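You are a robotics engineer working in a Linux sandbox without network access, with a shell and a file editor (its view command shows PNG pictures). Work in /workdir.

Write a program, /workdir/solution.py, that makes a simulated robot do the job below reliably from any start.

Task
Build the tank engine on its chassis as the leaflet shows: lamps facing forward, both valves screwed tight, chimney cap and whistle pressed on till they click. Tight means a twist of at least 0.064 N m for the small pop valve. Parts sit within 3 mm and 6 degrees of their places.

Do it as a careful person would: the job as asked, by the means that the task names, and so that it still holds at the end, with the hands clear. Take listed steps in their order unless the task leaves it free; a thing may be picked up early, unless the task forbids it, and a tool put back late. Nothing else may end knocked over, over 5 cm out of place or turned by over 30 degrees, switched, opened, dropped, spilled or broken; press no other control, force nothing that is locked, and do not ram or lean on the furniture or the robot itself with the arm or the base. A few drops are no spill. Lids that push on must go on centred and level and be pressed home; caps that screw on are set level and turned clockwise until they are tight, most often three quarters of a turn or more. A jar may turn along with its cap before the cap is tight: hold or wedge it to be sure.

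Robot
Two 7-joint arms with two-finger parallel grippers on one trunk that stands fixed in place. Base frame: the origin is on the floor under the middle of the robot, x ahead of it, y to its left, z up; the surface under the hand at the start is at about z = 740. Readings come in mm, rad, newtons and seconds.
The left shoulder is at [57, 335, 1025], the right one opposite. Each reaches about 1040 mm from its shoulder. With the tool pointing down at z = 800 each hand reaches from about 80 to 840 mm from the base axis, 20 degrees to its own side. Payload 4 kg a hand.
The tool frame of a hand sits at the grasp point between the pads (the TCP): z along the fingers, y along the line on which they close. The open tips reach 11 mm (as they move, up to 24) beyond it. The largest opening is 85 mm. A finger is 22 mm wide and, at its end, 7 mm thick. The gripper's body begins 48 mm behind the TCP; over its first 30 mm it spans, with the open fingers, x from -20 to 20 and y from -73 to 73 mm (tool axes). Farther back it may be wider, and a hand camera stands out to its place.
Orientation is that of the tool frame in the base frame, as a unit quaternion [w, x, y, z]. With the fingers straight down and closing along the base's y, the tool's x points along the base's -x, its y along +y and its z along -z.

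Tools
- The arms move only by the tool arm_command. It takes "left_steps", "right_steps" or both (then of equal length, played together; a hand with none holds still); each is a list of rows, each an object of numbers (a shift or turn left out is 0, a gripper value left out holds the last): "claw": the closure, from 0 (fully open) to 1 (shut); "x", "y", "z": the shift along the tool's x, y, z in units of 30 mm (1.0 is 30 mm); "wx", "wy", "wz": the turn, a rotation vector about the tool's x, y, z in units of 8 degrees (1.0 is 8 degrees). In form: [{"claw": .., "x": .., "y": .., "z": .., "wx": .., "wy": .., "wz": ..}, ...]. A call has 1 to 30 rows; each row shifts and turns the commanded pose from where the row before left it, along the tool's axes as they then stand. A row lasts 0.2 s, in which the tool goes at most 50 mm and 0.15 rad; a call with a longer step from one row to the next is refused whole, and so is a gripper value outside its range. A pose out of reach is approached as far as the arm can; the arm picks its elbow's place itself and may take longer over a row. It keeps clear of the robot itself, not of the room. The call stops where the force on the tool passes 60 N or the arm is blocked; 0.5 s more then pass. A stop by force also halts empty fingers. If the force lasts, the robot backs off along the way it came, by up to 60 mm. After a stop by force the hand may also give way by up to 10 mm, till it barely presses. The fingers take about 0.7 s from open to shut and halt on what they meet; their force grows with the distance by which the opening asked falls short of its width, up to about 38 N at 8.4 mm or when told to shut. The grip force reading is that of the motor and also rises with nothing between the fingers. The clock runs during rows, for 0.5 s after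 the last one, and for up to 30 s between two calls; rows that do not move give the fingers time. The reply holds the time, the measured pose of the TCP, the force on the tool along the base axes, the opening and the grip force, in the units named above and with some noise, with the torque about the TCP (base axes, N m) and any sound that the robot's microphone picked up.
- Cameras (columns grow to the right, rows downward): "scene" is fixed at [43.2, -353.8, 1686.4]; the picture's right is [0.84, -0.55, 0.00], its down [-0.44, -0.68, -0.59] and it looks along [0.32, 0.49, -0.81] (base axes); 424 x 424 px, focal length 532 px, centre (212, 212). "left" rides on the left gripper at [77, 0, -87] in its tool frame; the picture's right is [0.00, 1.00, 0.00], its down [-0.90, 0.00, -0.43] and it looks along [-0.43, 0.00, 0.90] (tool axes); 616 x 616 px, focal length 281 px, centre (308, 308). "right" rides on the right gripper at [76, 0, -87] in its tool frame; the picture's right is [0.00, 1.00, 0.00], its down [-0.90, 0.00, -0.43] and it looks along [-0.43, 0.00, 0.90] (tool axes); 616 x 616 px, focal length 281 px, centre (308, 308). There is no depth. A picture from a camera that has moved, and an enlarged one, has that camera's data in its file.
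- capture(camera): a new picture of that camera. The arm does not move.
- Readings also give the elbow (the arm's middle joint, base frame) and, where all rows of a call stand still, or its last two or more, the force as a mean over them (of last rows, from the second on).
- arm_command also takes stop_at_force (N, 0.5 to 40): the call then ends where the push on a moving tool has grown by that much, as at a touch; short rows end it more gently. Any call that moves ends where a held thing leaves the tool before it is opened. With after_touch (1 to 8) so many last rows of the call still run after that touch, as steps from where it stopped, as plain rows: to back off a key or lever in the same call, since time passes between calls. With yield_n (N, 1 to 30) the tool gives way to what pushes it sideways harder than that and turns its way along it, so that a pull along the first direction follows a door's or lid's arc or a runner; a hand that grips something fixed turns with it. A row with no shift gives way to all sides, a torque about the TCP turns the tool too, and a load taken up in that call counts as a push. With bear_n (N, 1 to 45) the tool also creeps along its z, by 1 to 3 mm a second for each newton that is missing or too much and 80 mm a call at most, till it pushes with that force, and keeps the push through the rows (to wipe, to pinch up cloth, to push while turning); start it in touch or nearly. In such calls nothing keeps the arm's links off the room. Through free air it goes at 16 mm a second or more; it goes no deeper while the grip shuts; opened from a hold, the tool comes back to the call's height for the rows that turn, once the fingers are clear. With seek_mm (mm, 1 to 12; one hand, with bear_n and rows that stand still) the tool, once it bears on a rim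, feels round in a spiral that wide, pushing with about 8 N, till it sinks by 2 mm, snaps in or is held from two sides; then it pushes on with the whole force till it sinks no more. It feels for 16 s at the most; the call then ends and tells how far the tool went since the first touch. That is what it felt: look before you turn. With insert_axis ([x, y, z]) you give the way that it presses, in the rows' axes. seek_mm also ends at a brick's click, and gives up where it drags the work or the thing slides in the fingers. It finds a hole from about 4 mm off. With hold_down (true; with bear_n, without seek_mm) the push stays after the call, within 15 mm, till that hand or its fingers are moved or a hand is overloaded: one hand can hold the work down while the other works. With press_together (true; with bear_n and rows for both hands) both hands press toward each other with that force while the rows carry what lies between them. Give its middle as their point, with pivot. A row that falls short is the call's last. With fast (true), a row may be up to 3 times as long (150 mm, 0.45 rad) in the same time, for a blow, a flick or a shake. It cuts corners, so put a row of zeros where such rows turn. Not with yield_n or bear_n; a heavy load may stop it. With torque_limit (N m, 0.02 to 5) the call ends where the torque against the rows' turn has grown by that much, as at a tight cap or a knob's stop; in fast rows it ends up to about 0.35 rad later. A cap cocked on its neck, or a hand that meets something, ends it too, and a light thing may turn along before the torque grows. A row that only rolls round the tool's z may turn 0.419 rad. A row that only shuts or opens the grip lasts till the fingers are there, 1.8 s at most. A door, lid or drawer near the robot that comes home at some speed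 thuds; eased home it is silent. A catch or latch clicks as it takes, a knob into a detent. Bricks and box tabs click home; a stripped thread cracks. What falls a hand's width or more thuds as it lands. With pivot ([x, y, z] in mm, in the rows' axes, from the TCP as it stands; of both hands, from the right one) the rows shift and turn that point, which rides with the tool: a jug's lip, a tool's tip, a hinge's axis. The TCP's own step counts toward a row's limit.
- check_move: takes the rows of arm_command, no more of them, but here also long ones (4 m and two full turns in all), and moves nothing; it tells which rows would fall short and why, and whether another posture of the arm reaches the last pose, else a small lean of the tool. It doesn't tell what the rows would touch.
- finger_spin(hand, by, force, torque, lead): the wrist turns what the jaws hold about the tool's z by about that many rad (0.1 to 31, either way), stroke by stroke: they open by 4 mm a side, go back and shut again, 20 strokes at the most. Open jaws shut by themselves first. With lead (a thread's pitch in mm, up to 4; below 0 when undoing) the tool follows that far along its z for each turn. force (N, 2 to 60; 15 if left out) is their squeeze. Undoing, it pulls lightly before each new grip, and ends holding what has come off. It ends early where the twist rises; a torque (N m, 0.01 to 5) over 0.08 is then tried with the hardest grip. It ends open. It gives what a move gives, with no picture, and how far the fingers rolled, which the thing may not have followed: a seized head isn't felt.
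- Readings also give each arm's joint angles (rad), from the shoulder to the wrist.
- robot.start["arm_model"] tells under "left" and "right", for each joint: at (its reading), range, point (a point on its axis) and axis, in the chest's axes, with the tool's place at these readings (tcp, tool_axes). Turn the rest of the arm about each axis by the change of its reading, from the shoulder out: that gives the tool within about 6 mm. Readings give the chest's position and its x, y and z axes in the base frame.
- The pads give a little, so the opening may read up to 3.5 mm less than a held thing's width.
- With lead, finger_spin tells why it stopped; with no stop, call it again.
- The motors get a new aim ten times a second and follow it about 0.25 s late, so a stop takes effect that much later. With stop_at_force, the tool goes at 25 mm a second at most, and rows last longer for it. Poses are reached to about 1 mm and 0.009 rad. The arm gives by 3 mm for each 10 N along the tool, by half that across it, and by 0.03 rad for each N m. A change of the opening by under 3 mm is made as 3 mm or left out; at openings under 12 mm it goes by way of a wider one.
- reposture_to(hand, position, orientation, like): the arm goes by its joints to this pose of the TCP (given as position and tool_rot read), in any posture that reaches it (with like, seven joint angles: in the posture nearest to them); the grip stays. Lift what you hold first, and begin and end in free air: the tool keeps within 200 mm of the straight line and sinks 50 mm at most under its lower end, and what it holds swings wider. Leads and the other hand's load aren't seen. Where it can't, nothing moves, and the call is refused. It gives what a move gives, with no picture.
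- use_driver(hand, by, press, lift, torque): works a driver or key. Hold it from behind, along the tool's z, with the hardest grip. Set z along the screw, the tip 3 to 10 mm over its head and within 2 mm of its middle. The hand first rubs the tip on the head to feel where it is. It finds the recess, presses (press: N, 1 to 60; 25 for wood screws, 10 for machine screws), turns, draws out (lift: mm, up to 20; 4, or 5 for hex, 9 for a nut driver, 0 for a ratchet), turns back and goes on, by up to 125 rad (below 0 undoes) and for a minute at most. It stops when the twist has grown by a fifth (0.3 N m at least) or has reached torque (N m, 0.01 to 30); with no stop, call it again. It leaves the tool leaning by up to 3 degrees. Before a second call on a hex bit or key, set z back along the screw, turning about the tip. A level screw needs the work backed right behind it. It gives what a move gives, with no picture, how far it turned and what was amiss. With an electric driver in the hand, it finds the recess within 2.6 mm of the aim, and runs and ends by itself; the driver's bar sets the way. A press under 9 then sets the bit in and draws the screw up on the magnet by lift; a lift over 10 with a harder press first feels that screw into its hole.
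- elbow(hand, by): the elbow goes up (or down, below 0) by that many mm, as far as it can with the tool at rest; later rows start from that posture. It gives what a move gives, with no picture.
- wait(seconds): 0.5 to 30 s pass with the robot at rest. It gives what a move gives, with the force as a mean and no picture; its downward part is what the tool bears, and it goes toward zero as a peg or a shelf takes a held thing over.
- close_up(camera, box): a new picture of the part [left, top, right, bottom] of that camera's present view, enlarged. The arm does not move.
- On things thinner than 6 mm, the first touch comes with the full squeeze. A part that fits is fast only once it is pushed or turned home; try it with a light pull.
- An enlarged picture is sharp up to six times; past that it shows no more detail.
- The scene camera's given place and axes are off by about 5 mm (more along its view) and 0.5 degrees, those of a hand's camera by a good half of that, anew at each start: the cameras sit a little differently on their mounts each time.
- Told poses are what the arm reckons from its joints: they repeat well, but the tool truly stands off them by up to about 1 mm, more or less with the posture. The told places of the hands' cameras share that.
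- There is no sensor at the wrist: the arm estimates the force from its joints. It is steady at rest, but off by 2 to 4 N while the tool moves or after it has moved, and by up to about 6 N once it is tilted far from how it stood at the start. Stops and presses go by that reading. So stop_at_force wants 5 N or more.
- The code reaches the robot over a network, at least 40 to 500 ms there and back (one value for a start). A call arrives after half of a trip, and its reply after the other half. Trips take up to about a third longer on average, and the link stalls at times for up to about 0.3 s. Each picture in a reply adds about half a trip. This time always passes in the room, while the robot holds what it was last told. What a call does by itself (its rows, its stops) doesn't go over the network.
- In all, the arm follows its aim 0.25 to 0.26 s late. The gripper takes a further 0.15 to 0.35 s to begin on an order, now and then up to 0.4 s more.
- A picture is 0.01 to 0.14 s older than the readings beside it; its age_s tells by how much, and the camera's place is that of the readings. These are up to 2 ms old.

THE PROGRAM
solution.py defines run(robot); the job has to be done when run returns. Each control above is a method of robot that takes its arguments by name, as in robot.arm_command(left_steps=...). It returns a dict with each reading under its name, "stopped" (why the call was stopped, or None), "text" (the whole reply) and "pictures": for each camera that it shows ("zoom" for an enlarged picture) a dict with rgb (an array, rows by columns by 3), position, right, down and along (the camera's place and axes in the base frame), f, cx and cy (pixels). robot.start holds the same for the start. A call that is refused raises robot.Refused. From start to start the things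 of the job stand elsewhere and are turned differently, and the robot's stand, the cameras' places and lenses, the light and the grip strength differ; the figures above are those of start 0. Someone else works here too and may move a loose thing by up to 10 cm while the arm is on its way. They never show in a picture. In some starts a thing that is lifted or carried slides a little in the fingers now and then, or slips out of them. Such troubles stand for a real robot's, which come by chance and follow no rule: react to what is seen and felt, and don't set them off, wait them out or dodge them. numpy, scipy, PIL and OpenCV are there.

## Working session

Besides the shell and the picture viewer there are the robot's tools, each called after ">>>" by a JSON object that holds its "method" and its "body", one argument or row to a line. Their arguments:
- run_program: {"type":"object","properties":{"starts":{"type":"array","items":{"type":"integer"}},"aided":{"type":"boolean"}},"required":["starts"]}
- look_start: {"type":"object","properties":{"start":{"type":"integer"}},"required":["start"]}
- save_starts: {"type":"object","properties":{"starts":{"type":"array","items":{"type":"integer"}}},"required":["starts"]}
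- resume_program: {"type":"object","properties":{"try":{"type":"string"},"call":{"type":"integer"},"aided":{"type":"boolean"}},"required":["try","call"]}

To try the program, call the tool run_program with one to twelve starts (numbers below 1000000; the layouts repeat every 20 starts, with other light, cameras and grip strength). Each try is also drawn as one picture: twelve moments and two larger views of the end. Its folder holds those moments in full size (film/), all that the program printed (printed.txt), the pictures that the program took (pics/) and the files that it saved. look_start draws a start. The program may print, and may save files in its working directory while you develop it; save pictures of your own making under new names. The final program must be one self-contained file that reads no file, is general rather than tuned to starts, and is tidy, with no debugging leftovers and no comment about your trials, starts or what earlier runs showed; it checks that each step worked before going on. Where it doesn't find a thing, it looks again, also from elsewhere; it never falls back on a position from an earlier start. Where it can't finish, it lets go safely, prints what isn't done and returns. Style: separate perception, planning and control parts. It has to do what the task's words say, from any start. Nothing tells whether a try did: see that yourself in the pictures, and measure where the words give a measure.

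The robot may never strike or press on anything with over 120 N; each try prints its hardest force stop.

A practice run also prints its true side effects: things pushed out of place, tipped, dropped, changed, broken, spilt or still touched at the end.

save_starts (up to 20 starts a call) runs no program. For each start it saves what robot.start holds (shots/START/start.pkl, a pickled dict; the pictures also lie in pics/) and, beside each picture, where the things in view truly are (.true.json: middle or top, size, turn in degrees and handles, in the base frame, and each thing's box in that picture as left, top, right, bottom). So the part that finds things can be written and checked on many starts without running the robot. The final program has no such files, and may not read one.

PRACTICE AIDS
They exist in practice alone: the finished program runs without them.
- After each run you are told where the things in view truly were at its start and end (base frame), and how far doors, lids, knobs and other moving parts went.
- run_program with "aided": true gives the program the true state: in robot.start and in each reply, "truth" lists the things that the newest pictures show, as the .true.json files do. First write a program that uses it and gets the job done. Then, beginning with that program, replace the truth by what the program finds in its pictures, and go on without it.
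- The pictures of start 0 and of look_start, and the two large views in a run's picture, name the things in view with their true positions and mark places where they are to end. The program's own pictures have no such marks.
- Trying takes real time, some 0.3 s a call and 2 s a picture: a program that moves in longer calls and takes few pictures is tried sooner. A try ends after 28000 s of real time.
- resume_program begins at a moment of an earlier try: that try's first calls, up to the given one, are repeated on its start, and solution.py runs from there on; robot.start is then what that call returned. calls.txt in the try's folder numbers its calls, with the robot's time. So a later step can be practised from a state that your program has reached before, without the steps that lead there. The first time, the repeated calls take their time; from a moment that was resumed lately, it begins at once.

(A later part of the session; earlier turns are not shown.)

```bash
cd /workdir && ls && wc -l src/* dev/*.py && cat src/a_geometry.py
```

```text
dev
pics
runs
shots
solution.py
src
start0
view
  193 src/a_geometry.py
  204 src/b_kit.py
  175 src/c1_edges.py
  181 src/c2_search.py
  318 src/d_planning.py
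   28 dev/col0.py
   22 dev/data.py
   11 dev/det0.py
   15 dev/grid.py
   28 dev/lib.py
   19 dev/m1.py
   54 dev/m2.py
   67 dev/meas.py
   41 dev/mini.py
   88 dev/models.py
   18 dev/mont.py
 1462 total
"""Builds the tank engine on its chassis, in the order of the leaflet.

Lengths are in mm and angles in degrees unless noted. A pose is a 4 x 4 matrix.
The file has five parts: geometry, the kit, perception, planning, and control with the job itself.
"""
import itertools
import math
from collections import namedtuple
from dataclasses import dataclass, field
from functools import lru_cache

import cv2
import numpy as np
from scipy.spatial.transform import Rotation

# ======================================================================================
# Geometry
# ======================================================================================

X, Y, Z = np.eye(3)


def unit(v):
    v = np.asarray(v, float)
    return v / np.maximum(np.linalg.norm(v, axis=-1, keepdims=True), 1e-12)


def pose(rotation=None, position=(0, 0, 0)):
    T = np.eye(4)
    if rotation is not None:
        T[:3, :3] = rotation
    T[:3, 3] = position
    return T


def shift(x=0.0, y=0.0, z=0.0):
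    return pose(position=(x, y, z))


def turn(axis, degrees):
    return pose(Rotation.from_rotvec(unit(axis) * math.radians(degrees)).as_matrix())


def inverse(T):
    return pose(T[:3, :3].T, -T[:3, :3].T @ T[:3, 3])


def apply(T, points):
    return np.asarray(points, float) @ T[:3, :3].T + T[:3, 3]


def rotation_vector(R):
    return Rotation.from_matrix(R).as_rotvec()


def angle_between(a, b):
    return math.degrees(math.acos(float(np.clip(unit(a) @ unit(b), -1, 1))))


def yaw_of(T):
    return math.degrees(math.atan2(T[1, 0] - T[0, 1], T[0, 0] + T[1, 1]))


def swing(a, b):
    """The shortest turn that takes direction a to direction b."""
    axis = np.cross(unit(a), unit(b))
    if np.linalg.norm(axis) < 1e-9:
        axis = np.cross(a, X if abs(unit(a)[0]) < 0.9 else Y)
    return turn(axis, angle_between(a, b))


def nudged(T, step):
    """T shifted by step[:3] and turned about its own origin by step[3:] (rad), in the outer axes."""
    return pose(Rotation.from_rotvec(step[3:]).as_matrix() @ T[:3, :3], T[:3, 3] + step[:3])


def difference(T, T0):
    """The step for which nudged(T0, step) is T."""
    return np.concatenate([T[:3, 3] - T0[:3, 3], rotation_vector(T[:3, :3] @ T0[:3, :3].T)])


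Loft = namedtuple('Loft', 'rings colours')


def loft(rings, colour, closed=True):
    """A skin over rings of points, each anticlockwise about the way from the first to the last."""
    rings = [np.asarray(ring, float) for ring in rings]
    colours = list(colour) if isinstance(colour, (list, tuple)) else [colour] * (len(rings) - 1)
    if closed:
        rings = [rings[0] * 0 + rings[0].mean(0)] + rings + [rings[-1] * 0 + rings[-1].mean(0)]
        colours = colours[:1] + colours + colours[-1:]
    return Loft(np.array(rings), colours)


def moved(T, skin):
    return Loft(apply(T, skin.rings), skin.colours)


def lathe(profile, colour, sides=24):
    """A turned shape about z; the profile lists (radius, height) from the foot outward and up."""
    a = np.arange(sides) * 2 * np.pi / sides
    rings = [np.stack([r * np.cos(a), r * np.sin(a), 0 * a + z], 1) for r, z in profile]
    return loft(rings, colour, closed=False)


def rod(radius, z0, z1, colour, sides=24):
    return lathe([(0, z0), (radius, z0), (radius, z1), (0, z1)], colour, sides)


def rectangle(half_x, half_y, z, radius=0.0):
    ring = []
    for quarter, (sx, sy) in enumerate([(1, 1), (-1, 1), (-1, -1), (1, -1)]):
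        for a in np.radians(90 * quarter + np.array([0, 45, 90] if radius else [0])):
            ring.append([sx * (half_x - radius) + radius * np.cos(a), sy * (half_y - radius) + radius * np.sin(a), z])
    return np.array(ring)


def block(half_x, half_y, z0, z1, colour, x=0.0, y=0.0, radius=0.0):
    """A box; with a radius its upper and upright edges are rounded."""
    rings = [rectangle(half_x, half_y, z0, radius), rectangle(half_x, half_y, z1 - radius, radius)]
    if radius:
        for inset, drop in [(0.293 * radius, 0.293 * radius), (0.99 * radius, 0)]:
            rings.append(rectangle(half_x - inset, half_y - inset, z1 - drop, radius - inset))
    return moved(shift(x, y), loft(rings, colour))


class Mesh:
    """Faces and edges of a set of lofts."""

    def __init__(self, *skins):
        quads, colours, ends, sides, count = [], [], [], [], 0
        for rings, band_colours in skins:
            bands, n = len(rings) - 1, rings.shape[1]
            following = np.roll(rings, -1, 1)
            quads.append(np.stack([rings[:-1], following[:-1], following[1:], rings[1:]], 2).reshape(-1, 4, 3))
            colours.append(np.repeat(band_colours, n))
            face = count + np.arange(bands * n).reshape(bands, n)
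            ends.append(np.stack([rings[1:-1], following[1:-1]], 2).reshape(-1, 2, 3))
            sides.append(np.stack([face[:-1], face[1:]], 2).reshape(-1, 2))
            ends.append(np.stack([rings[:-1], rings[1:]], 2).reshape(-1, 2, 3))
            sides.append(np.stack([np.roll(face, 1, 1), face], 2).reshape(-1, 2))
            count += bands * n
        self.quads, self.colours = np.concatenate(quads), np.concatenate(colours)
        self.ends, self.sides = np.concatenate(ends), np.concatenate(sides)
        cross = np.cross(self.quads[:, 2] - self.quads[:, 0], self.quads[:, 3] - self.quads[:, 1])
        self.normals, self.areas = unit(cross), np.linalg.norm(cross, axis=1) / 2
        self.offsets = (self.normals * self.quads[:, 0]).sum(1)
        first, second = self.sides.T
        self.sharp = ((self.normals[first] * self.normals[second]).sum(1) < math.cos(math.radians(33))) \
            | (self.colours[first] != self.colours[second])
        self.corners = np.unique(self.quads.reshape(-1, 3).round(3), axis=0)
        self.low, self.high = self.corners.min(0), self.corners.max(0)
        self.middle = (self.low + self.high) / 2
        self.radius = float(np.linalg.norm(self.corners - self.middle, axis=1).max())

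    def facing(self, eye):
        return self.normals @ eye > self.offsets

    def cast(self, eye, rays):
        """For rays from the eye, in the mesh's frame: how many ray lengths to the first face, and which it is."""
        reach, face = np.full(len(rays), np.inf), np.full(len(rays), -1)
        to_middle = self.middle - eye
        near = np.flatnonzero(np.linalg.norm(np.cross(unit(rays), to_middle), axis=1) <= self.radius)
        front = np.flatnonzero(self.facing(eye))
        if len(near) and len(front):
            corners = self.quads[front] - eye
            walls = np.cross(corners, np.roll(corners, -1, 1)).astype(np.float32)
            directions = rays[near].astype(np.float32)
            inside = np.ones((len(near), len(front)), bool)
            for k in range(4):
                inside &= directions @ walls[:, k].T <= 0
            i, j = np.nonzero(inside)
            i, j = near[i], front[j]
            t = (self.offsets[j] - self.normals[j] @ eye) / np.minimum((self.normals[j] * rays[i]).sum(1), -1e-12)
            order = np.argsort(-t)
            reach[i[order]], face[i[order]] = t[order], j[order]
        return reach, face

    @lru_cache(maxsize=None)
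    def surface(self, spacing):
        """Points spread over the faces, about so far apart, with the face that each lies on."""
        points, faces = [], []
        for index, (a, b, c, d) in enumerate(self.quads):
            across = max(np.linalg.norm(b - a), np.linalg.norm(c - d))
            along = max(np.linalg.norm(d - a), np.linalg.norm(c - b))
            u, v = np.meshgrid(*[np.linspace(0.02, 0.98, int(length / spacing * 1.5) + 2) for length in (across, along)])
            u, v = u.reshape(-1, 1), v.reshape(-1, 1)
            points.append((a * (1 - u) + b * u) * (1 - v) + (d * (1 - u) + c * u) * v)
            faces.append(np.full(len(u), index))
        points, faces = np.concatenate(points), np.concatenate(faces)
        outermost = np.argsort(-np.linalg.norm(points - self.middle, axis=1))
        keep = outermost[np.unique(np.floor(points[outermost] / spacing), axis=0, return_index=True)[1]]
        return points[keep], faces[keep]
```

```bash
cd /workdir && cat src/b_kit.py
```

```text
# ======================================================================================
# The kit and the hand
# ======================================================================================

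WOOD, TABLE, GREEN, BLACK, BRASS, COPPER, WHITE, RED, GREY, BEECH, BROWN, PAPER, ROUGH = range(13)  # ROUGH: no clean edges
ALONG_X = turn(Y, 90)
BOARD_TOP, TABLE_TOP, FOOTPLATE = 749.0, 739.0, 73.0

# Two opposite faces that the fingers can hold: the axis between them, their distance, and the
# middle and half size of the patch that the pads may touch. The penalty ranks the choices.
Pinch = namedtuple('Pinch', 'axis width middle half penalty', defaults=[0.0])


@dataclass(frozen=True, eq=False)
class Kind:
    """A sort of part. Its frame has the origin in the middle of its foot and x toward the engine's front."""
    name: str
    mesh: Mesh
    pinches: tuple = ()
    folds: int = 1          # how often it repeats in a turn about z; 0 for a round part
    count: int = 1
    standing: bool = True   # whether it can stand upright on a flat surface


def chassis_mesh():
    def pad(x, y, half_x, half_y):
        rings = [rectangle(half_x - inset, half_y - inset, z) for inset, z in [(3.5, FOOTPLATE), (3.5, 76), (5.3, 80)]]
        return moved(shift(x, y), loft(rings + [rectangle(0, 0, 80)], [BLACK, GREY, WHITE], closed=False))

    pads = [pad(-145, 0, 22, 54), pad(-93, 0, 28, 54), pad(-42, 0, 20, 26), pad(84, 0, 9, 16), pad(126, 0, 22, 22)]
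    for side in (-1, 1):
        pads += [pad(0, 42 * side, 62, 13), pad(116, 44 * side, 12, 9), pad(162, 42 * side, 7, 7)]
    buffers = [block(8, 7, 53, 67, ROUGH, x, y) for x in (-178, 178) for y in (-34, 34)]
    return Mesh(block(170.7, 55.9, 70, FOOTPLATE, BLACK), block(170, 53, 9, 70, ROUGH), block(186.5, 62, 0, 9, BROWN),
                *buffers, *pads)


def boiler_mesh():
    profile, colours = [(0, -81.5)], []
    for band in (-80, -43, 1.4, 46.2, 80):
        profile += [(27.1, band - 1.6), (27.1, band + 1.6)]
        colours += [GREEN, BRASS]
    barrel = moved(shift(z=46) @ ALONG_X, lathe(profile + [(0, 81.5)], colours + [GREEN], 32))
    bush = lathe([(7.8, 70), (7.8, 82), (4.6, 82), (4.0, 81), (4.0, 74), (0, 74)], [COPPER] * 3 + [ROUGH] * 2)
    core = lathe([(17, 66), (17, 74), (9.9, 74), (9.9, 88), (7.8, 92), (0, 92)], [GREEN] * 2 + [COPPER] * 3)
    return Mesh(barrel, block(20, 26, 0, 42, GREEN, x=-61.5), block(9, 16, 0, 26, BLACK, x=64.5),
                moved(shift(-62.5), bush), moved(shift(-22.5), bush), moved(shift(26), core))


def smokebox_mesh():
    drum = lathe([(0, -24), (29, -24), (29, 22.6), (26.5, 24.5), (24, 24.5), (15, 28.3), (0, 30)],
                 [BLACK] * 4 + [GREY] * 2, 32)
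    peg = lathe([(13, 70), (13, 76), (6, 76), (6, 83.6), (4.6, 86), (0, 86)], [BLACK] * 2 + [WHITE] * 3)
    return Mesh(block(22, 22, 0, 30, BLACK), moved(shift(z=46) @ ALONG_X, drum), peg)


def open_box(half_x, half_y, height, floor):
    return loft([rectangle(half_x - inset, half_y - inset, z) for inset, z in [(0, 0), (0, height), (3, height), (3, floor)]],
                GREEN)


def cab_mesh():
    ring = lathe([(11, 28), (11, 28.6), (8.5, 28.6), (8.5, 28)], BRASS)
    return Mesh(open_box(28, 54, 88, 1), *[moved(turn(Z, a) @ shift(0, y, 70) @ ALONG_X, ring) for a in (0, 180) for y in (-36, 36)])


def roof_mesh():
    arc = [(y, 18.9 - 9.2 * (y / 57) ** 2) for y in np.linspace(-57, 57, 9)]
    shell = loft([[(30, y, 8), (-30, y, 8), (-30, y, z), (30, y, z)] for y, z in arc], GREY)
    spigot = lathe([(6.6, 18), (6.6, 19.9), (2.45, 19.9), (2.45, 26.9), (1.85, 27.7), (0, 27.7)], BRASS)
    return Mesh(shell, block(24.5, 50.5, 0, 8, ROUGH), block(12, 11, 17, 29, GREY, x=-10), moved(shift(20), spigot))


def lamp_mesh():
    knob = lathe([(2.7, 18.7), (2.7, 21), (4.5, 21.5), (2.5, 22.7), (0, 23.1)], BLACK, 12)
    lens = lathe([(5.5, 7), (5.5, 9), (4.3, 9), (2.6, 9.9), (0, 10.3)], [BRASS] * 2 + [RED] * 2)
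    return Mesh(block(7.1, 7.1, 0.8, 18.7, WHITE, radius=1), knob, moved(shift(z=11.2) @ ALONG_X, lens))


def turned_pinch(radius, z0, z1, penalty=0.0):
    return Pinch(1, 2 * radius, (0, 0, (z0 + z1) / 2), (0, 0, (z1 - z0) / 2), penalty)


def box_pinches(half_x, half_y, z0, z1, x=0.0, penalties=(0, 0, 12)):
    half = np.array([half_x, half_y, (z1 - z0) / 2])
    return tuple(Pinch(axis, 2 * half[axis], (x, 0, (z0 + z1) / 2), tuple(half), penalties[axis])
                 for axis in range(3) if half[axis] < 38 and penalties[axis] is not None)


def end_pinch(length, radius):
    return Pinch(2, length, (0, 0, length / 2), (radius, radius, 0), 14)


BOARD = Kind('board', Mesh(block(165, 400, 0, BOARD_TOP - TABLE_TOP, WOOD)), folds=2)
CARD = Kind('leaflet', Mesh(moved(turn(Y, 30) @ shift(1), block(1, 211, 0, 301, PAPER))))
CHASSIS = Kind('chassis', chassis_mesh())
RACK = Kind('rack', Mesh(block(42.6, 13.1, 0, 10, BEECH), *[moved(shift(x), lathe([(4.7, 10.02), (0, 10.02)], BROWN))
                                                           for x in (-22.5, 22.5)]), folds=2)
TANK = Kind('side tank', Mesh(block(62, 12.8, 0, 40, GREEN, radius=1.2),
                              moved(shift(44), lathe([(6, 40), (6, 44.5), (4.8, 47), (0, 47)], BRASS))),
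            box_pinches(62, 13, 0, 40, penalties=(None, 0, 12)), count=2)
BOILER = Kind('boiler', boiler_mesh(), (Pinch(1, 54, (-5, 0, 46), (70, 0, 0)), Pinch(0, 20, (26, 0, 82), (0, 0, 6), 25)))
SMOKEBOX = Kind('smokebox', smokebox_mesh(), (Pinch(1, 58, (0, 0, 46), (22, 0, 0)), Pinch(0, 50, (1, 0, 46), (0, 15, 15), 12)))
VALVE = Kind('valve', Mesh(lathe([(0, 0), (3, 0), (3.7, 0.7), (3.7, 8)], BRASS), rod(8.15, 8, 20.05, BRASS, 6),
                           lathe([(5.45, 20.05), (4.45, 23.15), (5.45, 29.05), (1.1, 29.05), (1.1, 33.05), (0, 33.05)], BRASS)),
             (turned_pinch(8.1, 8, 20), end_pinch(33, 1)), folds=0, count=2, standing=False)
LID = Kind('filler lid', Mesh(lathe([(0, 0), (8.95, 0), (8.95, 10), (7, 11.2), (3.5, 11.8), (0, 12)], BRASS)),
           (turned_pinch(9, 0, 10), end_pinch(12, 6)), folds=0, count=2)
DOME = Kind('dome cover', Mesh(lathe([(0, 0), (17.05, 0), (17.05, 0.8), (14.45, 5.5), (14.45, 19.8), (13.7, 23.6), (11.7, 27),
                                      (8.5, 29.8), (4.5, 31.5), (0, 32.1)], BRASS)),
            (turned_pinch(14.5, 5, 20),), folds=0)
CHIMNEY = Kind('chimney', Mesh(lathe([(0, 0), (13.05, 0), (13.05, 0.4), (10.05, 5.3), (10.05, 29.9), (7, 29.9), (7, 34.8), (6, 36),
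                                      (4.95, 36), (4.95, 24), (0, 24)], [BLACK] * 8 + [ROUGH] * 2)),
               (turned_pinch(10, 5, 30), end_pinch(36, 5)), folds=0)
CAP = Kind('chimney cap', Mesh(lathe([(7.2, 0), (10.15, 0), (10.15, 5.8), (12.55, 8.5), (10.05, 10.45), (10.05, 12.25), (7.2, 12.25),
                                      (7.2, 0)], COPPER)),
           (turned_pinch(12.5, 5, 11), end_pinch(12, 9)), folds=0)
BUNKER = Kind('bunker', Mesh(open_box(22, 54, 50, 43)), box_pinches(22, 54, 0, 50), folds=2)
COAL = Kind('coal', Mesh(block(18.4, 50.4, 0, 6, BLACK), block(10, 35, 6, 19, ROUGH)),
            box_pinches(10, 35, 6, 19, penalties=(0, 10, None)) + box_pinches(18.4, 50.4, 0, 6, penalties=(10, None, None)), folds=2)
CAB = Kind('cab', cab_mesh(), box_pinches(28, 54, 0, 88), folds=2)
ROOF = Kind('roof', roof_mesh(), box_pinches(12, 11, 19, 29, -10, (4, 0, None)) + box_pinches(30, 40, 8, 15, 0, (6, None, None)))
WHISTLE = Kind('whistle', Mesh(lathe([(0, 7), (2.75, 7), (2.75, 0), (6.45, 0), (6.45, 7.05), (3.5, 7.05), (3.5, 10), (6.1, 10),
                                      (6.1, 21.05), (3.55, 23.65), (1.5, 23.65), (1.5, 26.05), (0, 26.05)], [ROUGH] * 2 + [BRASS] * 10)),
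               (turned_pinch(6.3, 1, 21), end_pinch(26, 1.5)), folds=0)
LAMP = Kind('lamp', lamp_mesh(), box_pinches(7, 7, 0, 19, penalties=(None, 0, None)) + (Pinch(0, 16, (1, 0, 11), (0, 5, 5), 8),), count=2)
SANDBOX = Kind('sandbox', Mesh(block(12.1, 9.1, 0.6, 18.7, GREEN, radius=1.2),
                               lathe([(5, 18.7), (5, 21.5), (4.5, 22), (0, 22)], BRASS)),
               box_pinches(12, 9, 0, 19, penalties=(0, 0, None)), folds=2, count=2)
LOOSE_KINDS = (BOILER, CAB, BUNKER, TANK, SMOKEBOX, ROOF, COAL, RACK, CHIMNEY, DOME, SANDBOX, CAP, LAMP, VALVE, WHISTLE, LID)

# A place on the engine: what goes there, on which earlier place, where on it, over what depth
# the two engage, and how the part is made fast.
Seat = namedtuple('Seat', 'name kind on at depth joint', defaults=['loose'])
LEAFLET = (
    Seat('left side tank', TANK, 'chassis', (0, 42, FOOTPLATE), 7),
    Seat('right side tank', TANK, 'chassis', (0, -42, FOOTPLATE), 7),
    Seat('boiler', BOILER, 'chassis', (19.5, 0, FOOTPLATE), 7),
    Seat('smokebox', SMOKEBOX, 'chassis', (126, 0, FOOTPLATE), 7),
    Seat('rear valve', VALVE, 'boiler', (-62.5, 0, 74), 8, 'screw'),
    Seat('front valve', VALVE, 'boiler', (-22.5, 0, 74), 8, 'screw'),
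    Seat('left filler lid', LID, 'left side tank', (44, 0, 40), 7),
    Seat('right filler lid', LID, 'right side tank', (44, 0, 40), 7),
    Seat('dome cover', DOME, 'boiler', (26, 0, 74), 18),
    Seat('chimney', CHIMNEY, 'smokebox', (0, 0, 76), 10),
    Seat('chimney cap', CAP, 'chimney', (0, 0, 30), 6, 'click'),
    Seat('bunker', BUNKER, 'chassis', (-145, 0, FOOTPLATE), 7),
    Seat('coal', COAL, 'bunker', (0, 0, 43), 7),
    Seat('cab', CAB, 'chassis', (-93, 0, FOOTPLATE), 7),
    Seat('roof', ROOF, 'cab', (0, 0, 80), 8),
    Seat('whistle', WHISTLE, 'roof', (20, 0, 19.9), 8, 'click'),
    Seat('left lamp', LAMP, 'chassis', (162, 42, FOOTPLATE), 7),
    Seat('right lamp', LAMP, 'chassis', (162, -42, FOOTPLATE), 7),
    Seat('left sandbox', SANDBOX, 'chassis', (116, 44, FOOTPLATE), 7),
    Seat('right sandbox', SANDBOX, 'chassis', (116, -44, FOOTPLATE), 7),
)

FULL_GAP = 85.0
DOWN = pose(np.diag([-1.0, 1.0, -1.0]))


def finger_tip(gap):
    """How far the fingers reach beyond the TCP at this opening."""
    return math.sqrt(57.5 ** 2 - (gap / 2 - 5.7) ** 2) - 33


@lru_cache(maxsize=None)
def hand_pieces(inner, outer):
    """The hand as six-sided convex pieces in the tool frame, its fingers swept from one opening to the other."""
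    def piece(*sections):
        return loft([[(x1, y1, z), (x0, y1, z), (x0, y0, z), (x1, y0, z)] for z, x0, x1, y0, y1 in sections], BLACK)

    a, b, tip, high = inner / 2, outer / 2, max(finger_tip(inner), finger_tip(outer)), finger_tip(outer)
    finger = [piece((high - 38, -11, 11, a, b + 7.5), (tip, -11, 11, a, b + 7.5)),
              piece((high - 45, -13.5, 13.5, a + 1, b + 31), (high - 3, -7.5, 7.5, a + 6, b + 13.5)),
              piece((-80, -19.5, 19.5, 6, 72), (tip - 39, -19.5, 19.5, a + 0.5, b + 30))]
    body = [piece((-80, -38, 38, -42, 42), (-50, -21, 21, -17, 17)), piece((-360, -47, 47, -47, 47), (-80, -38, 38, -44, 44)),
            piece((-112, -62, -30, -22, 22), (-68, -62, -30, -22, 22)), piece((-180, 30, 88, -47, 47), (-143, 30, 88, -47, 47))]
    camera = piece((-125, 40, 103, -17, 17), (-78, 60, 96, -17, 17))
    return finger + [moved(turn(Z, 180), skin) for skin in finger] + body + [camera]


@lru_cache(maxsize=None)
def finger_mesh(gap):
    """The part of the hand that its own camera sees."""
    return Mesh(*hand_pieces(gap, gap)[:8])


@dataclass(eq=False)
class Thing:
    kind: Kind
    pose: np.ndarray
    seat: Seat = None       # where on the engine it has been put
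    fast: bool = False      # whether it has been seen or felt to be home there

    @property
    def middle(self):
        return apply(self.pose, self.kind.mesh.middle)

    @property
    def body(self):
        return self.kind.mesh, self.pose
```

```bash
cd /workdir && cat src/c1_edges.py src/c2_search.py
```

```text
# ======================================================================================
# Perception
# ======================================================================================

class View:
    """A picture with its camera. `mount` is the measured correction to the camera's told place."""

    def __init__(self, picture, mount=None, blockers=()):
        self.rgb = np.ascontiguousarray(picture['rgb'][..., :3])
        self.f, self.centre = float(picture['f']), np.array([picture['cx'], picture['cy']], float)
        axes = np.array([picture['right'], picture['down'], picture['along']], float).T
        self.told = pose(Rotation.from_matrix(axes).as_matrix(), picture['position'])
        self.blockers = list(blockers)
        self.size = np.array(self.rgb.shape[1::-1])
        self.cache = {}
        self.set_mount(np.eye(4) if mount is None else mount)

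    def set_mount(self, mount):
        self.mount, self.pose = mount, self.told @ mount
        self.eye, self.axes = self.pose[:3, 3], self.pose[:3, :3]

    def project(self, points):
        """Pixels and depths of points."""
        local = (np.asarray(points, float) - self.eye) @ self.axes
        depth = np.maximum(local[..., 2], 1.0)
        return self.centre + self.f * local[..., :2] / depth[..., None], depth

    def rays(self, pixels):
        flat = (np.asarray(pixels, float) - self.centre) / self.f
        return np.concatenate([flat, np.ones(flat.shape[:-1] + (1,))], -1) @ self.axes.T

    def on_level(self, pixels, z):
        rays = self.rays(pixels)
        return self.eye + rays * ((z - self.eye[2]) / np.minimum(rays[..., 2], -1e-3))[..., None]

    def within(self, pixels, margin=2):
        return ((pixels > margin) & (pixels < self.size - margin)).all(-1)

    def cast(self, mesh, T, rays):
        return mesh.cast(apply(inverse(T), self.eye), rays @ T[:3, :3])

    def hidden(self, points, others, slack=1.0):
        """Which points lie behind the fingers or behind one of the other (mesh, pose) pairs."""
        rays = points - self.eye
        limit = 1 - slack / np.linalg.norm(rays, axis=1)
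        hidden = np.zeros(len(points), bool)
        for mesh, T in itertools.chain(self.blockers, others):
            hidden |= self.cast(mesh, T, rays)[0] < limit
        return hidden

    def smoothed(self, sigma):
        key = round(2 * math.log2(sigma))
        if key not in self.cache:
            self.cache[key] = cv2.GaussianBlur(np.log(self.rgb.astype(np.float32) + 25), (0, 0), 2 ** (key / 2))
        return self.cache[key]


def sample(image, pixels):
    """Image values at an (n, m, 2) array of pixel positions."""
    grid = (pixels - 0.5).astype(np.float32)
    return cv2.remap(image, grid[..., 0], grid[..., 1], cv2.INTER_LINEAR, borderMode=cv2.BORDER_REPLICATE)


Edges = namedtuple('Edges', 'view points pixels normals scale outline edge along offsets strengths')


def expected_edges(view, mesh, T, others=(), count=260):
    """Points on the edges of a mesh that the view should show, with their image normals."""
    eye = apply(inverse(T), view.eye)
    first, second = mesh.facing(eye)[mesh.sides].T
    rough = (mesh.colours[mesh.sides] == ROUGH).T
    shown = np.flatnonzero(((first != second) | (first & second & mesh.sharp)) & ~(rough[0] & rough[1]))
    ends, depths = view.project(apply(T, mesh.ends[shown]))
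    lengths = np.linalg.norm(ends[:, 1] - ends[:, 0], axis=1) * (depths.min(1) > 20)
    total = np.concatenate([[0], np.cumsum(np.minimum(lengths, 2000))])
    marks = np.arange(0.5, min(count * 8, total[-1] / 2)) * max(total[-1] / (count * 8), 2)
    index = np.minimum(np.searchsorted(total, marks) - 1, len(shown) - 1)
    along = (marks - total[index]) / np.maximum(total[index + 1] - total[index], 1e-9)
    edge = shown[index]
    points = mesh.ends[edge, 0] + along[:, None] * (mesh.ends[edge, 1] - mesh.ends[edge, 0])
    pixels, depths = view.project(apply(T, points))
    keep = np.flatnonzero(view.within(pixels, 4))
    keep = keep[::max(1, round(len(keep) / (2 * count)))]
    if len(keep):
        keep = keep[~view.hidden(apply(T, points[keep]), [(mesh, T)], 0.4)]
    if len(keep):
        keep = keep[~view.hidden(apply(T, points[keep]), others, 2.0)]
    tangents = unit(ends[index[keep], 1] - ends[index[keep], 0])
    normals = np.stack([tangents[:, 1], -tangents[:, 0]], 1)
    outline = (first != second)[edge[keep]]
    return Edges(view, points[keep], pixels[keep], normals, view.f / depths[keep], outline, edge[keep], along[keep],
                 None, None)


def measured_edges(edges, reach):
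    """Looks to both sides of each expected point, `reach` mm far, for the three best changes of colour."""
    step = max(reach * float(np.median(edges.scale)) / 12, 0.6)
    ticks = np.arange(-14, 15) * step
    line = edges.pixels[:, None] + ticks[None, :, None] * edges.normals[:, None]
    tangents = edges.normals[:, None, ::-1] * [-1, 1]
    image = edges.view.smoothed(max(0.7, 0.7 * step))
    profile = sum(sample(image, line + tangents * k * max(step, 1.5)) for k in (-1, 0, 1)) / 3
    change = profile[:, 2:] - profile[:, :-2]
    grey = change.mean(2, keepdims=True)
    slope = np.linalg.norm(grey + 2 * (change - grey), axis=2)
    before, here, after = slope[:, :-2], slope[:, 1:-1], slope[:, 2:]
    peaks = np.where((here > before) & (here >= after), here, 0)
    offsets = ticks[2:-2] + step * 0.5 * (before - after) / np.minimum(before - 2 * here + after, -1e-6)
    best = np.argsort(-peaks, 1)[:, :3]
    peaks, offsets = np.take_along_axis(peaks, best, 1), np.take_along_axis(offsets, best, 1)
    strengths = peaks ** 2 / (peaks ** 2 + 0.08 ** 2) * np.sqrt(peaks / np.maximum(peaks[:, :1], 1e-6))
    return edges._replace(offsets=np.where(peaks > 0, offsets, 1e3), strengths=strengths)


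def edge_errors(edges, T, spread):
    """How far each point is from the edge that it is taken to belong to (mm), with weight and gradient."""
    view, points = edges.view, apply(T, edges.points)
    pixels, depths = view.project(points)
    gone = ((pixels - edges.pixels) * edges.normals).sum(1)
    errors = (edges.offsets - gone[:, None]) / edges.scale[:, None]
    spread = np.maximum(spread, 0.7 / edges.scale)[:, None]
    odds = edges.strengths * np.exp(-0.5 * np.minimum((errors / spread) ** 2, 50))
    shares = odds / (odds.sum(1, keepdims=True) + 0.2)
    weights = shares.sum(1)
    lean = ((pixels - view.centre) * edges.normals).sum(1) / view.f
    gradient = np.column_stack([edges.normals, -lean]) @ view.axes.T * (view.f / depths / edges.scale)[:, None]
    support = odds.max(1)
    return (shares * errors).sum(1) / np.maximum(weights, 1e-9), weights, gradient, points, support


Fit = namedtuple('Fit', 'pose support shown')


def looseness(T, shifts, turns, axes=np.eye(3), pivot=None):
    """The information matrix of a pose that is known to so many mm along, and degrees about, the given axes."""
    lever = np.zeros(3) if pivot is None else pivot - T[:3, 3]
    change = np.block([[axes.T, axes.T @ np.cross(np.eye(3), lever).T], [np.zeros((3, 3)), axes.T]])
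    sigmas = np.concatenate([np.broadcast_to(shifts, 3), np.radians(np.broadcast_to(turns, 3))])
    return change.T @ np.diag(sigmas ** -2.0) @ change


def fit(mesh, start, views, known, others=(), reaches=(4, 2, 1), mount=None):
    """The pose near `start` at which the edges of a mesh lie on those in the views.

    `known` tells how well the start is known. With `mount`, the camera's mount is found as well and
    set in the views. The result tells what share of the edges was found, and on how many points.
    """
    T, supports = start, []
    for reach in reaches:
        expected = [expected_edges(view, mesh, T, others) for view in views]
        found = [measured_edges(edges, reach) for edges in expected if len(edges.points) >= 8]
        for spread in np.geomspace(0.6 * reach, 0.22 * reach, 5):
            normal, right, supports = np.zeros((12, 12)), np.zeros(12), []
            normal[:6, :6], right[:6] = known, -known @ difference(T, start)
            normal[6:, 6:] = looseness(np.eye(4), 3.0, 0.4) * (1e12 if mount is None else 1)
            right[6:] = 0 if mount is None else -normal[6:, 6:] @ difference(mount, np.eye(4))
            for edges in found:
                errors, weights, gradient, points, support = edge_errors(edges, T, spread)
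                axes = edges.view.told[:3, :3]
                slopes = np.hstack([gradient, np.cross(points - T[:3, 3], gradient),
                                    -gradient @ axes, -np.cross(points - edges.view.eye, gradient) @ axes])
                weights = weights * 40 / max(len(errors), 150) / np.maximum(max(0.3, spread), 0.7 / edges.scale) ** 2
                normal += slopes.T @ (slopes * weights[:, None])
                right += slopes.T @ (weights * errors)
                supports.append(support)
            step = np.linalg.solve(normal, right)
            T = nudged(T, step[:6])
            if mount is not None:
                mount = nudged(mount, step[6:])
                for view in views:
                    view.set_mount(mount)
    supports = np.concatenate(supports + [[]])
    return Fit(T, float(supports.sum() / max(len(supports), 1)), len(supports))


# The range of each material in brightness, red over green and green over blue: logarithms, against the board's wood.
NEUTRAL = (-0.19, -0.05), (-0.36, -0.17)
PALETTE = [
    (WOOD, (-0.55, 0.25), (-0.05, 0.06), (-0.10, 0.13)),
    (TABLE, (-0.30, 0.25), *NEUTRAL),
    (GREEN, (-2.2, 0.3), (-1.5, -0.2), (-0.2, 0.6)),
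    (BLACK, (-3.0, -0.4), (-0.18, 0.0), (-0.36, -0.08)),
    (BRASS, (-1.3, 0.6), (-0.06, 0.27), (0.24, 1.3)),
    (BRASS, (0.28, 0.9), (-0.14, 0.1), (-0.2, 0.3)),
    (COPPER, (-1.5, 0.3), (0.2, 0.8), (0.0, 0.5)),
    (WHITE, (-0.15, 0.8), *NEUTRAL),
    (RED, (-2.2, -0.3), (0.5, 1.8), (-0.3, 0.4)),
    (GREY, (-1.1, -0.2), *NEUTRAL),
    (BEECH, (-0.7, 0.05), (0.09, 0.22), (-0.03, 0.2)),
    (BROWN, (-2.0, -0.55), (0.04, 0.3), (-0.17, 0.1)),
    (PAPER, (0.0, 0.8), (-0.15, -0.02), (-0.3, -0.12)),
    (ROUGH, (-3.0, -0.4), (-0.2, 0.3), (-0.36, 0.1)),
]
SOFTNESS = (0.12, 0.04, 0.07)


def likeness(view, board):
    """For each material, how well each pixel fits it, from 0 to 1."""
    if 'likeness' not in view.cache:
        red, green, blue = np.log(cv2.GaussianBlur(view.rgb.astype(np.float32), (0, 0), 0.7) + 12).transpose(2, 0, 1)
        features = green, red - green, green - blue
        warm = (abs(features[1] - 0.13) < 0.09) & (abs(features[2] - 0.29) < 0.16) & (green > 4.4)
        warm &= painted(view, [board.body]) == WOOD
        wood = [np.median(f[warm]) for f in features] if warm.sum() > 500 else (5.15, 0.13, 0.29)
        layers = np.zeros((ROUGH + 1,) + green.shape, np.float32)
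        for material, *ranges in PALETTE:
            match = 1
            for values, middle, (low, high), soft in zip(features, wood, ranges, SOFTNESS):
                beyond = abs(values - np.float32(middle + (low + high) / 2)) - (high - low) / 2
                match = match * np.clip(1 - beyond / soft, 0, 1)
            layers[material] = np.maximum(layers[material], match)
        view.cache['likeness'] = layers
    return view.cache['likeness']


def painted(view, bodies, background=TABLE):
    """The material that each pixel would show if there were only these bodies; later ones cover earlier ones."""
    image = np.full(view.rgb.shape[:2], background, np.uint8)
    for mesh, T in bodies:
        faces = np.flatnonzero(mesh.facing(apply(inverse(T), view.eye)) & (mesh.areas > 1e-6))
        corners = apply(T, mesh.quads[faces])
        pixels = np.clip((view.project(corners)[0] - 0.5) * 4, -1e5, 1e5).astype(np.int32)
        for i in np.argsort(corners[..., 2].max(1) + 0.01 * corners[..., 2].min(1)):
            cv2.fillConvexPoly(image, pixels[i], int(mesh.colours[faces[i]]), shift=2)
    return image


class Evidence:
    """What a view shows that the known things do not explain: per material, from -1 (against) to 1 (for)."""

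    def __init__(self, view, board, things):
        self.view, layers = view, likeness(view, board)
        ground = painted(view, [board.body])
        bodies = [thing.body for thing in sorted(things, key=lambda thing: thing.middle[2])]
        shown = painted(view, bodies, 255)
        covered = shown < 255
        shown = np.where(covered, shown, ground)
        explained = np.zeros(ground.shape, np.float32)
        for material in np.unique(shown):
            near = cv2.dilate((shown == material).astype(np.uint8), np.ones((5, 5), np.uint8))
            explained = np.maximum(explained, layers[material] * near)
        self.gains = layers - explained
        self.gains[:, covered] = 0.5 * np.maximum(self.gains[:, covered], 0)
        self.open = painted(view, view.blockers, 255) == 255
        self.open[[0, -1]] = self.open[:, [0, -1]] = False
        self.gains *= self.open

    def read(self, points, materials):
        """The gain at each point for its material, and whether the point is in sight."""
        u, v = np.moveaxis(np.clip(self.view.project(points)[0], 0, self.view.size - 1).astype(np.int32), -1, 0)
        return self.gains[materials, v, u], self.open[v, u]


@lru_cache(maxsize=None)
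def rests(kind):
    """The ways in which a part can lie on a level surface, as poses about the point under its middle. Upright is first."""
    sides = {0: [Y], 1: [Y, -Y, X, -X], 2: [Y, X]}[kind.folds]
    result = []
    for lying in [np.eye(4)] * kind.standing + [turn(axis, 90) for axis in sides] + [turn(X, 180)] * kind.standing:
        if kind is VALVE:
            lying = lying @ turn(Z, 30)
        middle = apply(lying, [0, 0, kind.mesh.middle[2]])
        upright = lying[2, 2] > 0.9
        result.append(shift(-middle[0], -middle[1], 0 if upright else -apply(lying, kind.mesh.corners)[:, 2].min()) @ lying)
    return result


def usual_rest(kind):
    """The index of the rest in which a part is laid out."""
    return 1 if kind is WHISTLE else 0


@lru_cache(maxsize=None)
def template(kind, rest):
    """Points that a camera above sees on a resting part, with their materials and the area that they cover."""
    T, mesh, random = rests(kind)[rest], kind.mesh, np.random.default_rng(0)
    points, materials = [], []
    for lean in [(0, 0), (90, 0), (-90, 0), (0, 90), (0, -90)]:
        eye = apply(inverse(T), [*lean, 330])
        aims = mesh.middle + (random.uniform(-1, 1, (1500, 3)) * [1.1, 1.1, 0] * mesh.radius) @ T[:3, :3]
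        reach, face = mesh.cast(eye, aims - eye)
        points.append(apply(T, eye + (aims - eye)[face >= 0] * reach[face >= 0, None]))
        materials.append(mesh.colours[face[face >= 0]])
    points, materials = np.concatenate(points), np.concatenate(materials)
    keep = random.permutation(len(points))[:600]
    return points[keep], materials[keep], len(points) / 7500 * (2.2 * mesh.radius) ** 2


def mean_gain(points, materials, evidence):
    """The mean gain over the last axis of the points and over the views; what is mostly out of sight gets little."""
    total, count = 0, 0
    for item in evidence:
        gains, seen = item.read(points, materials)
        total, count = total + gains.sum(-1), count + seen.sum(-1)
    return total / np.maximum(count, 0.9 * len(materials))


def colour_candidates(kind, rest, evidence, zone, ground, count):
    """The poses in the zone (x0, y0, x1, y1) at which the colours speak most for a part; `ground` gives the height."""
    points, materials, _ = template(kind, rest)
    points, materials = points[:110 if kind is not CHASSIS else 300], materials[:110 if kind is not CHASSIS else 300]
    step = float(np.clip(kind.mesh.radius / 8, 2.5, 7))
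    spots = np.stack(np.meshgrid(np.arange(zone[0], zone[2], step), np.arange(zone[1], zone[3], step)), -1).reshape(-1, 2)
    spots = np.column_stack([spots, ground(spots)])
    main = np.bincount(materials).argmax()
    spun = points[materials == main][:12]
    spun = np.concatenate([apply(turn(Z, 90 * k), spun[k::4]) for k in range(4)])
    promise = np.max([np.maximum(item.read(spots[:, None] + spun, main)[0], 0).mean(1) for item in evidence], 0)
    spots = spots[np.argsort(-promise)[:min(900, int((promise > 0.2).sum()))]]
    if not len(spots):
        return []
    span = 360 // max(kind.folds, 1) if abs(rests(kind)[rest][2, 2]) > 0.9 else 360
    turns = 1 if kind.folds == 0 and abs(rests(kind)[rest][2, 2]) > 0.9 else math.ceil(math.radians(span) * kind.mesh.radius / step / 1.6)
    yaws = np.arange(turns) * span / turns
    scores = np.stack([mean_gain(spots[:, None] + apply(turn(Z, yaw), points), materials, evidence) for yaw in yaws], 1)
    result = []
    while len(result) < count and scores.max() > 0.15:
        i, j = np.unravel_index(scores.argmax(), scores.shape)
        result.append(shift(*spots[i]) @ turn(Z, yaws[j]) @ rests(kind)[rest])
        alike = abs((yaws - yaws[j] + span / 2) % span - span / 2) < 50
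        scores[np.ix_(np.linalg.norm(spots - spots[i], axis=1) < 0.7 * kind.mesh.radius, alike)] = -1
    return result


def resting(kind, T, board, slack=5.0):
    """How well the pose of a part that lies about is known before it is looked at."""
    spot = apply(inverse(board.pose), apply(T, kind.mesh.corners))
    over = (abs(spot[:, :2]) < board.kind.mesh.high[:2] + 2).all(1)
    level = (over.all() or not over.any()) and max(abs(T[2, :3])) > 0.998
    tilt = 0.3 if level and (T[2, 2] > 0.9 or kind.standing is False or kind is WHISTLE) else 8.0
    return with_symmetry(kind, T, looseness(T, (slack, slack, 0.5 if level else 4), (tilt, tilt, 3 * slack), pivot=apply(T, kind.mesh.middle)))


def with_symmetry(kind, T, known):
    """Adds that a round part's turn about its own axis is of no concern."""
    return known + looseness(T, 1e3, (1e3, 1e3, 0.1), T[:3, :3]) if kind.folds == 0 and kind is not VALVE else known


Sighting = namedtuple('Sighting', 'kind pose support gain area')


def merit(sighting):
    return sighting.support + 0.5 * sighting.gain


def sighted(kind, rest, T, evidence, board, others):
    """A candidate, fitted to the edges and judged by them and by its colours."""
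    points, materials, area = template(kind, rest)
    pixels = [item.view.project(apply(T, kind.mesh.middle))[0] for item in evidence]
    views = [item.view for item, pixel in zip(evidence, pixels) if item.view.within(pixel, -kind.mesh.radius)]
    reaches = (12, 8, 5, 3, 2) if kind.mesh.radius > 40 else (4, 2.5, 1.5)
    found = fit(kind.mesh, T, views, resting(kind, T, board, reaches[0]), others, reaches)
    gain = float(mean_gain(apply(found.pose @ inverse(rests(kind)[rest]), points), materials, evidence))
    return Sighting(kind, found.pose, found.support, gain, gain * area)
```

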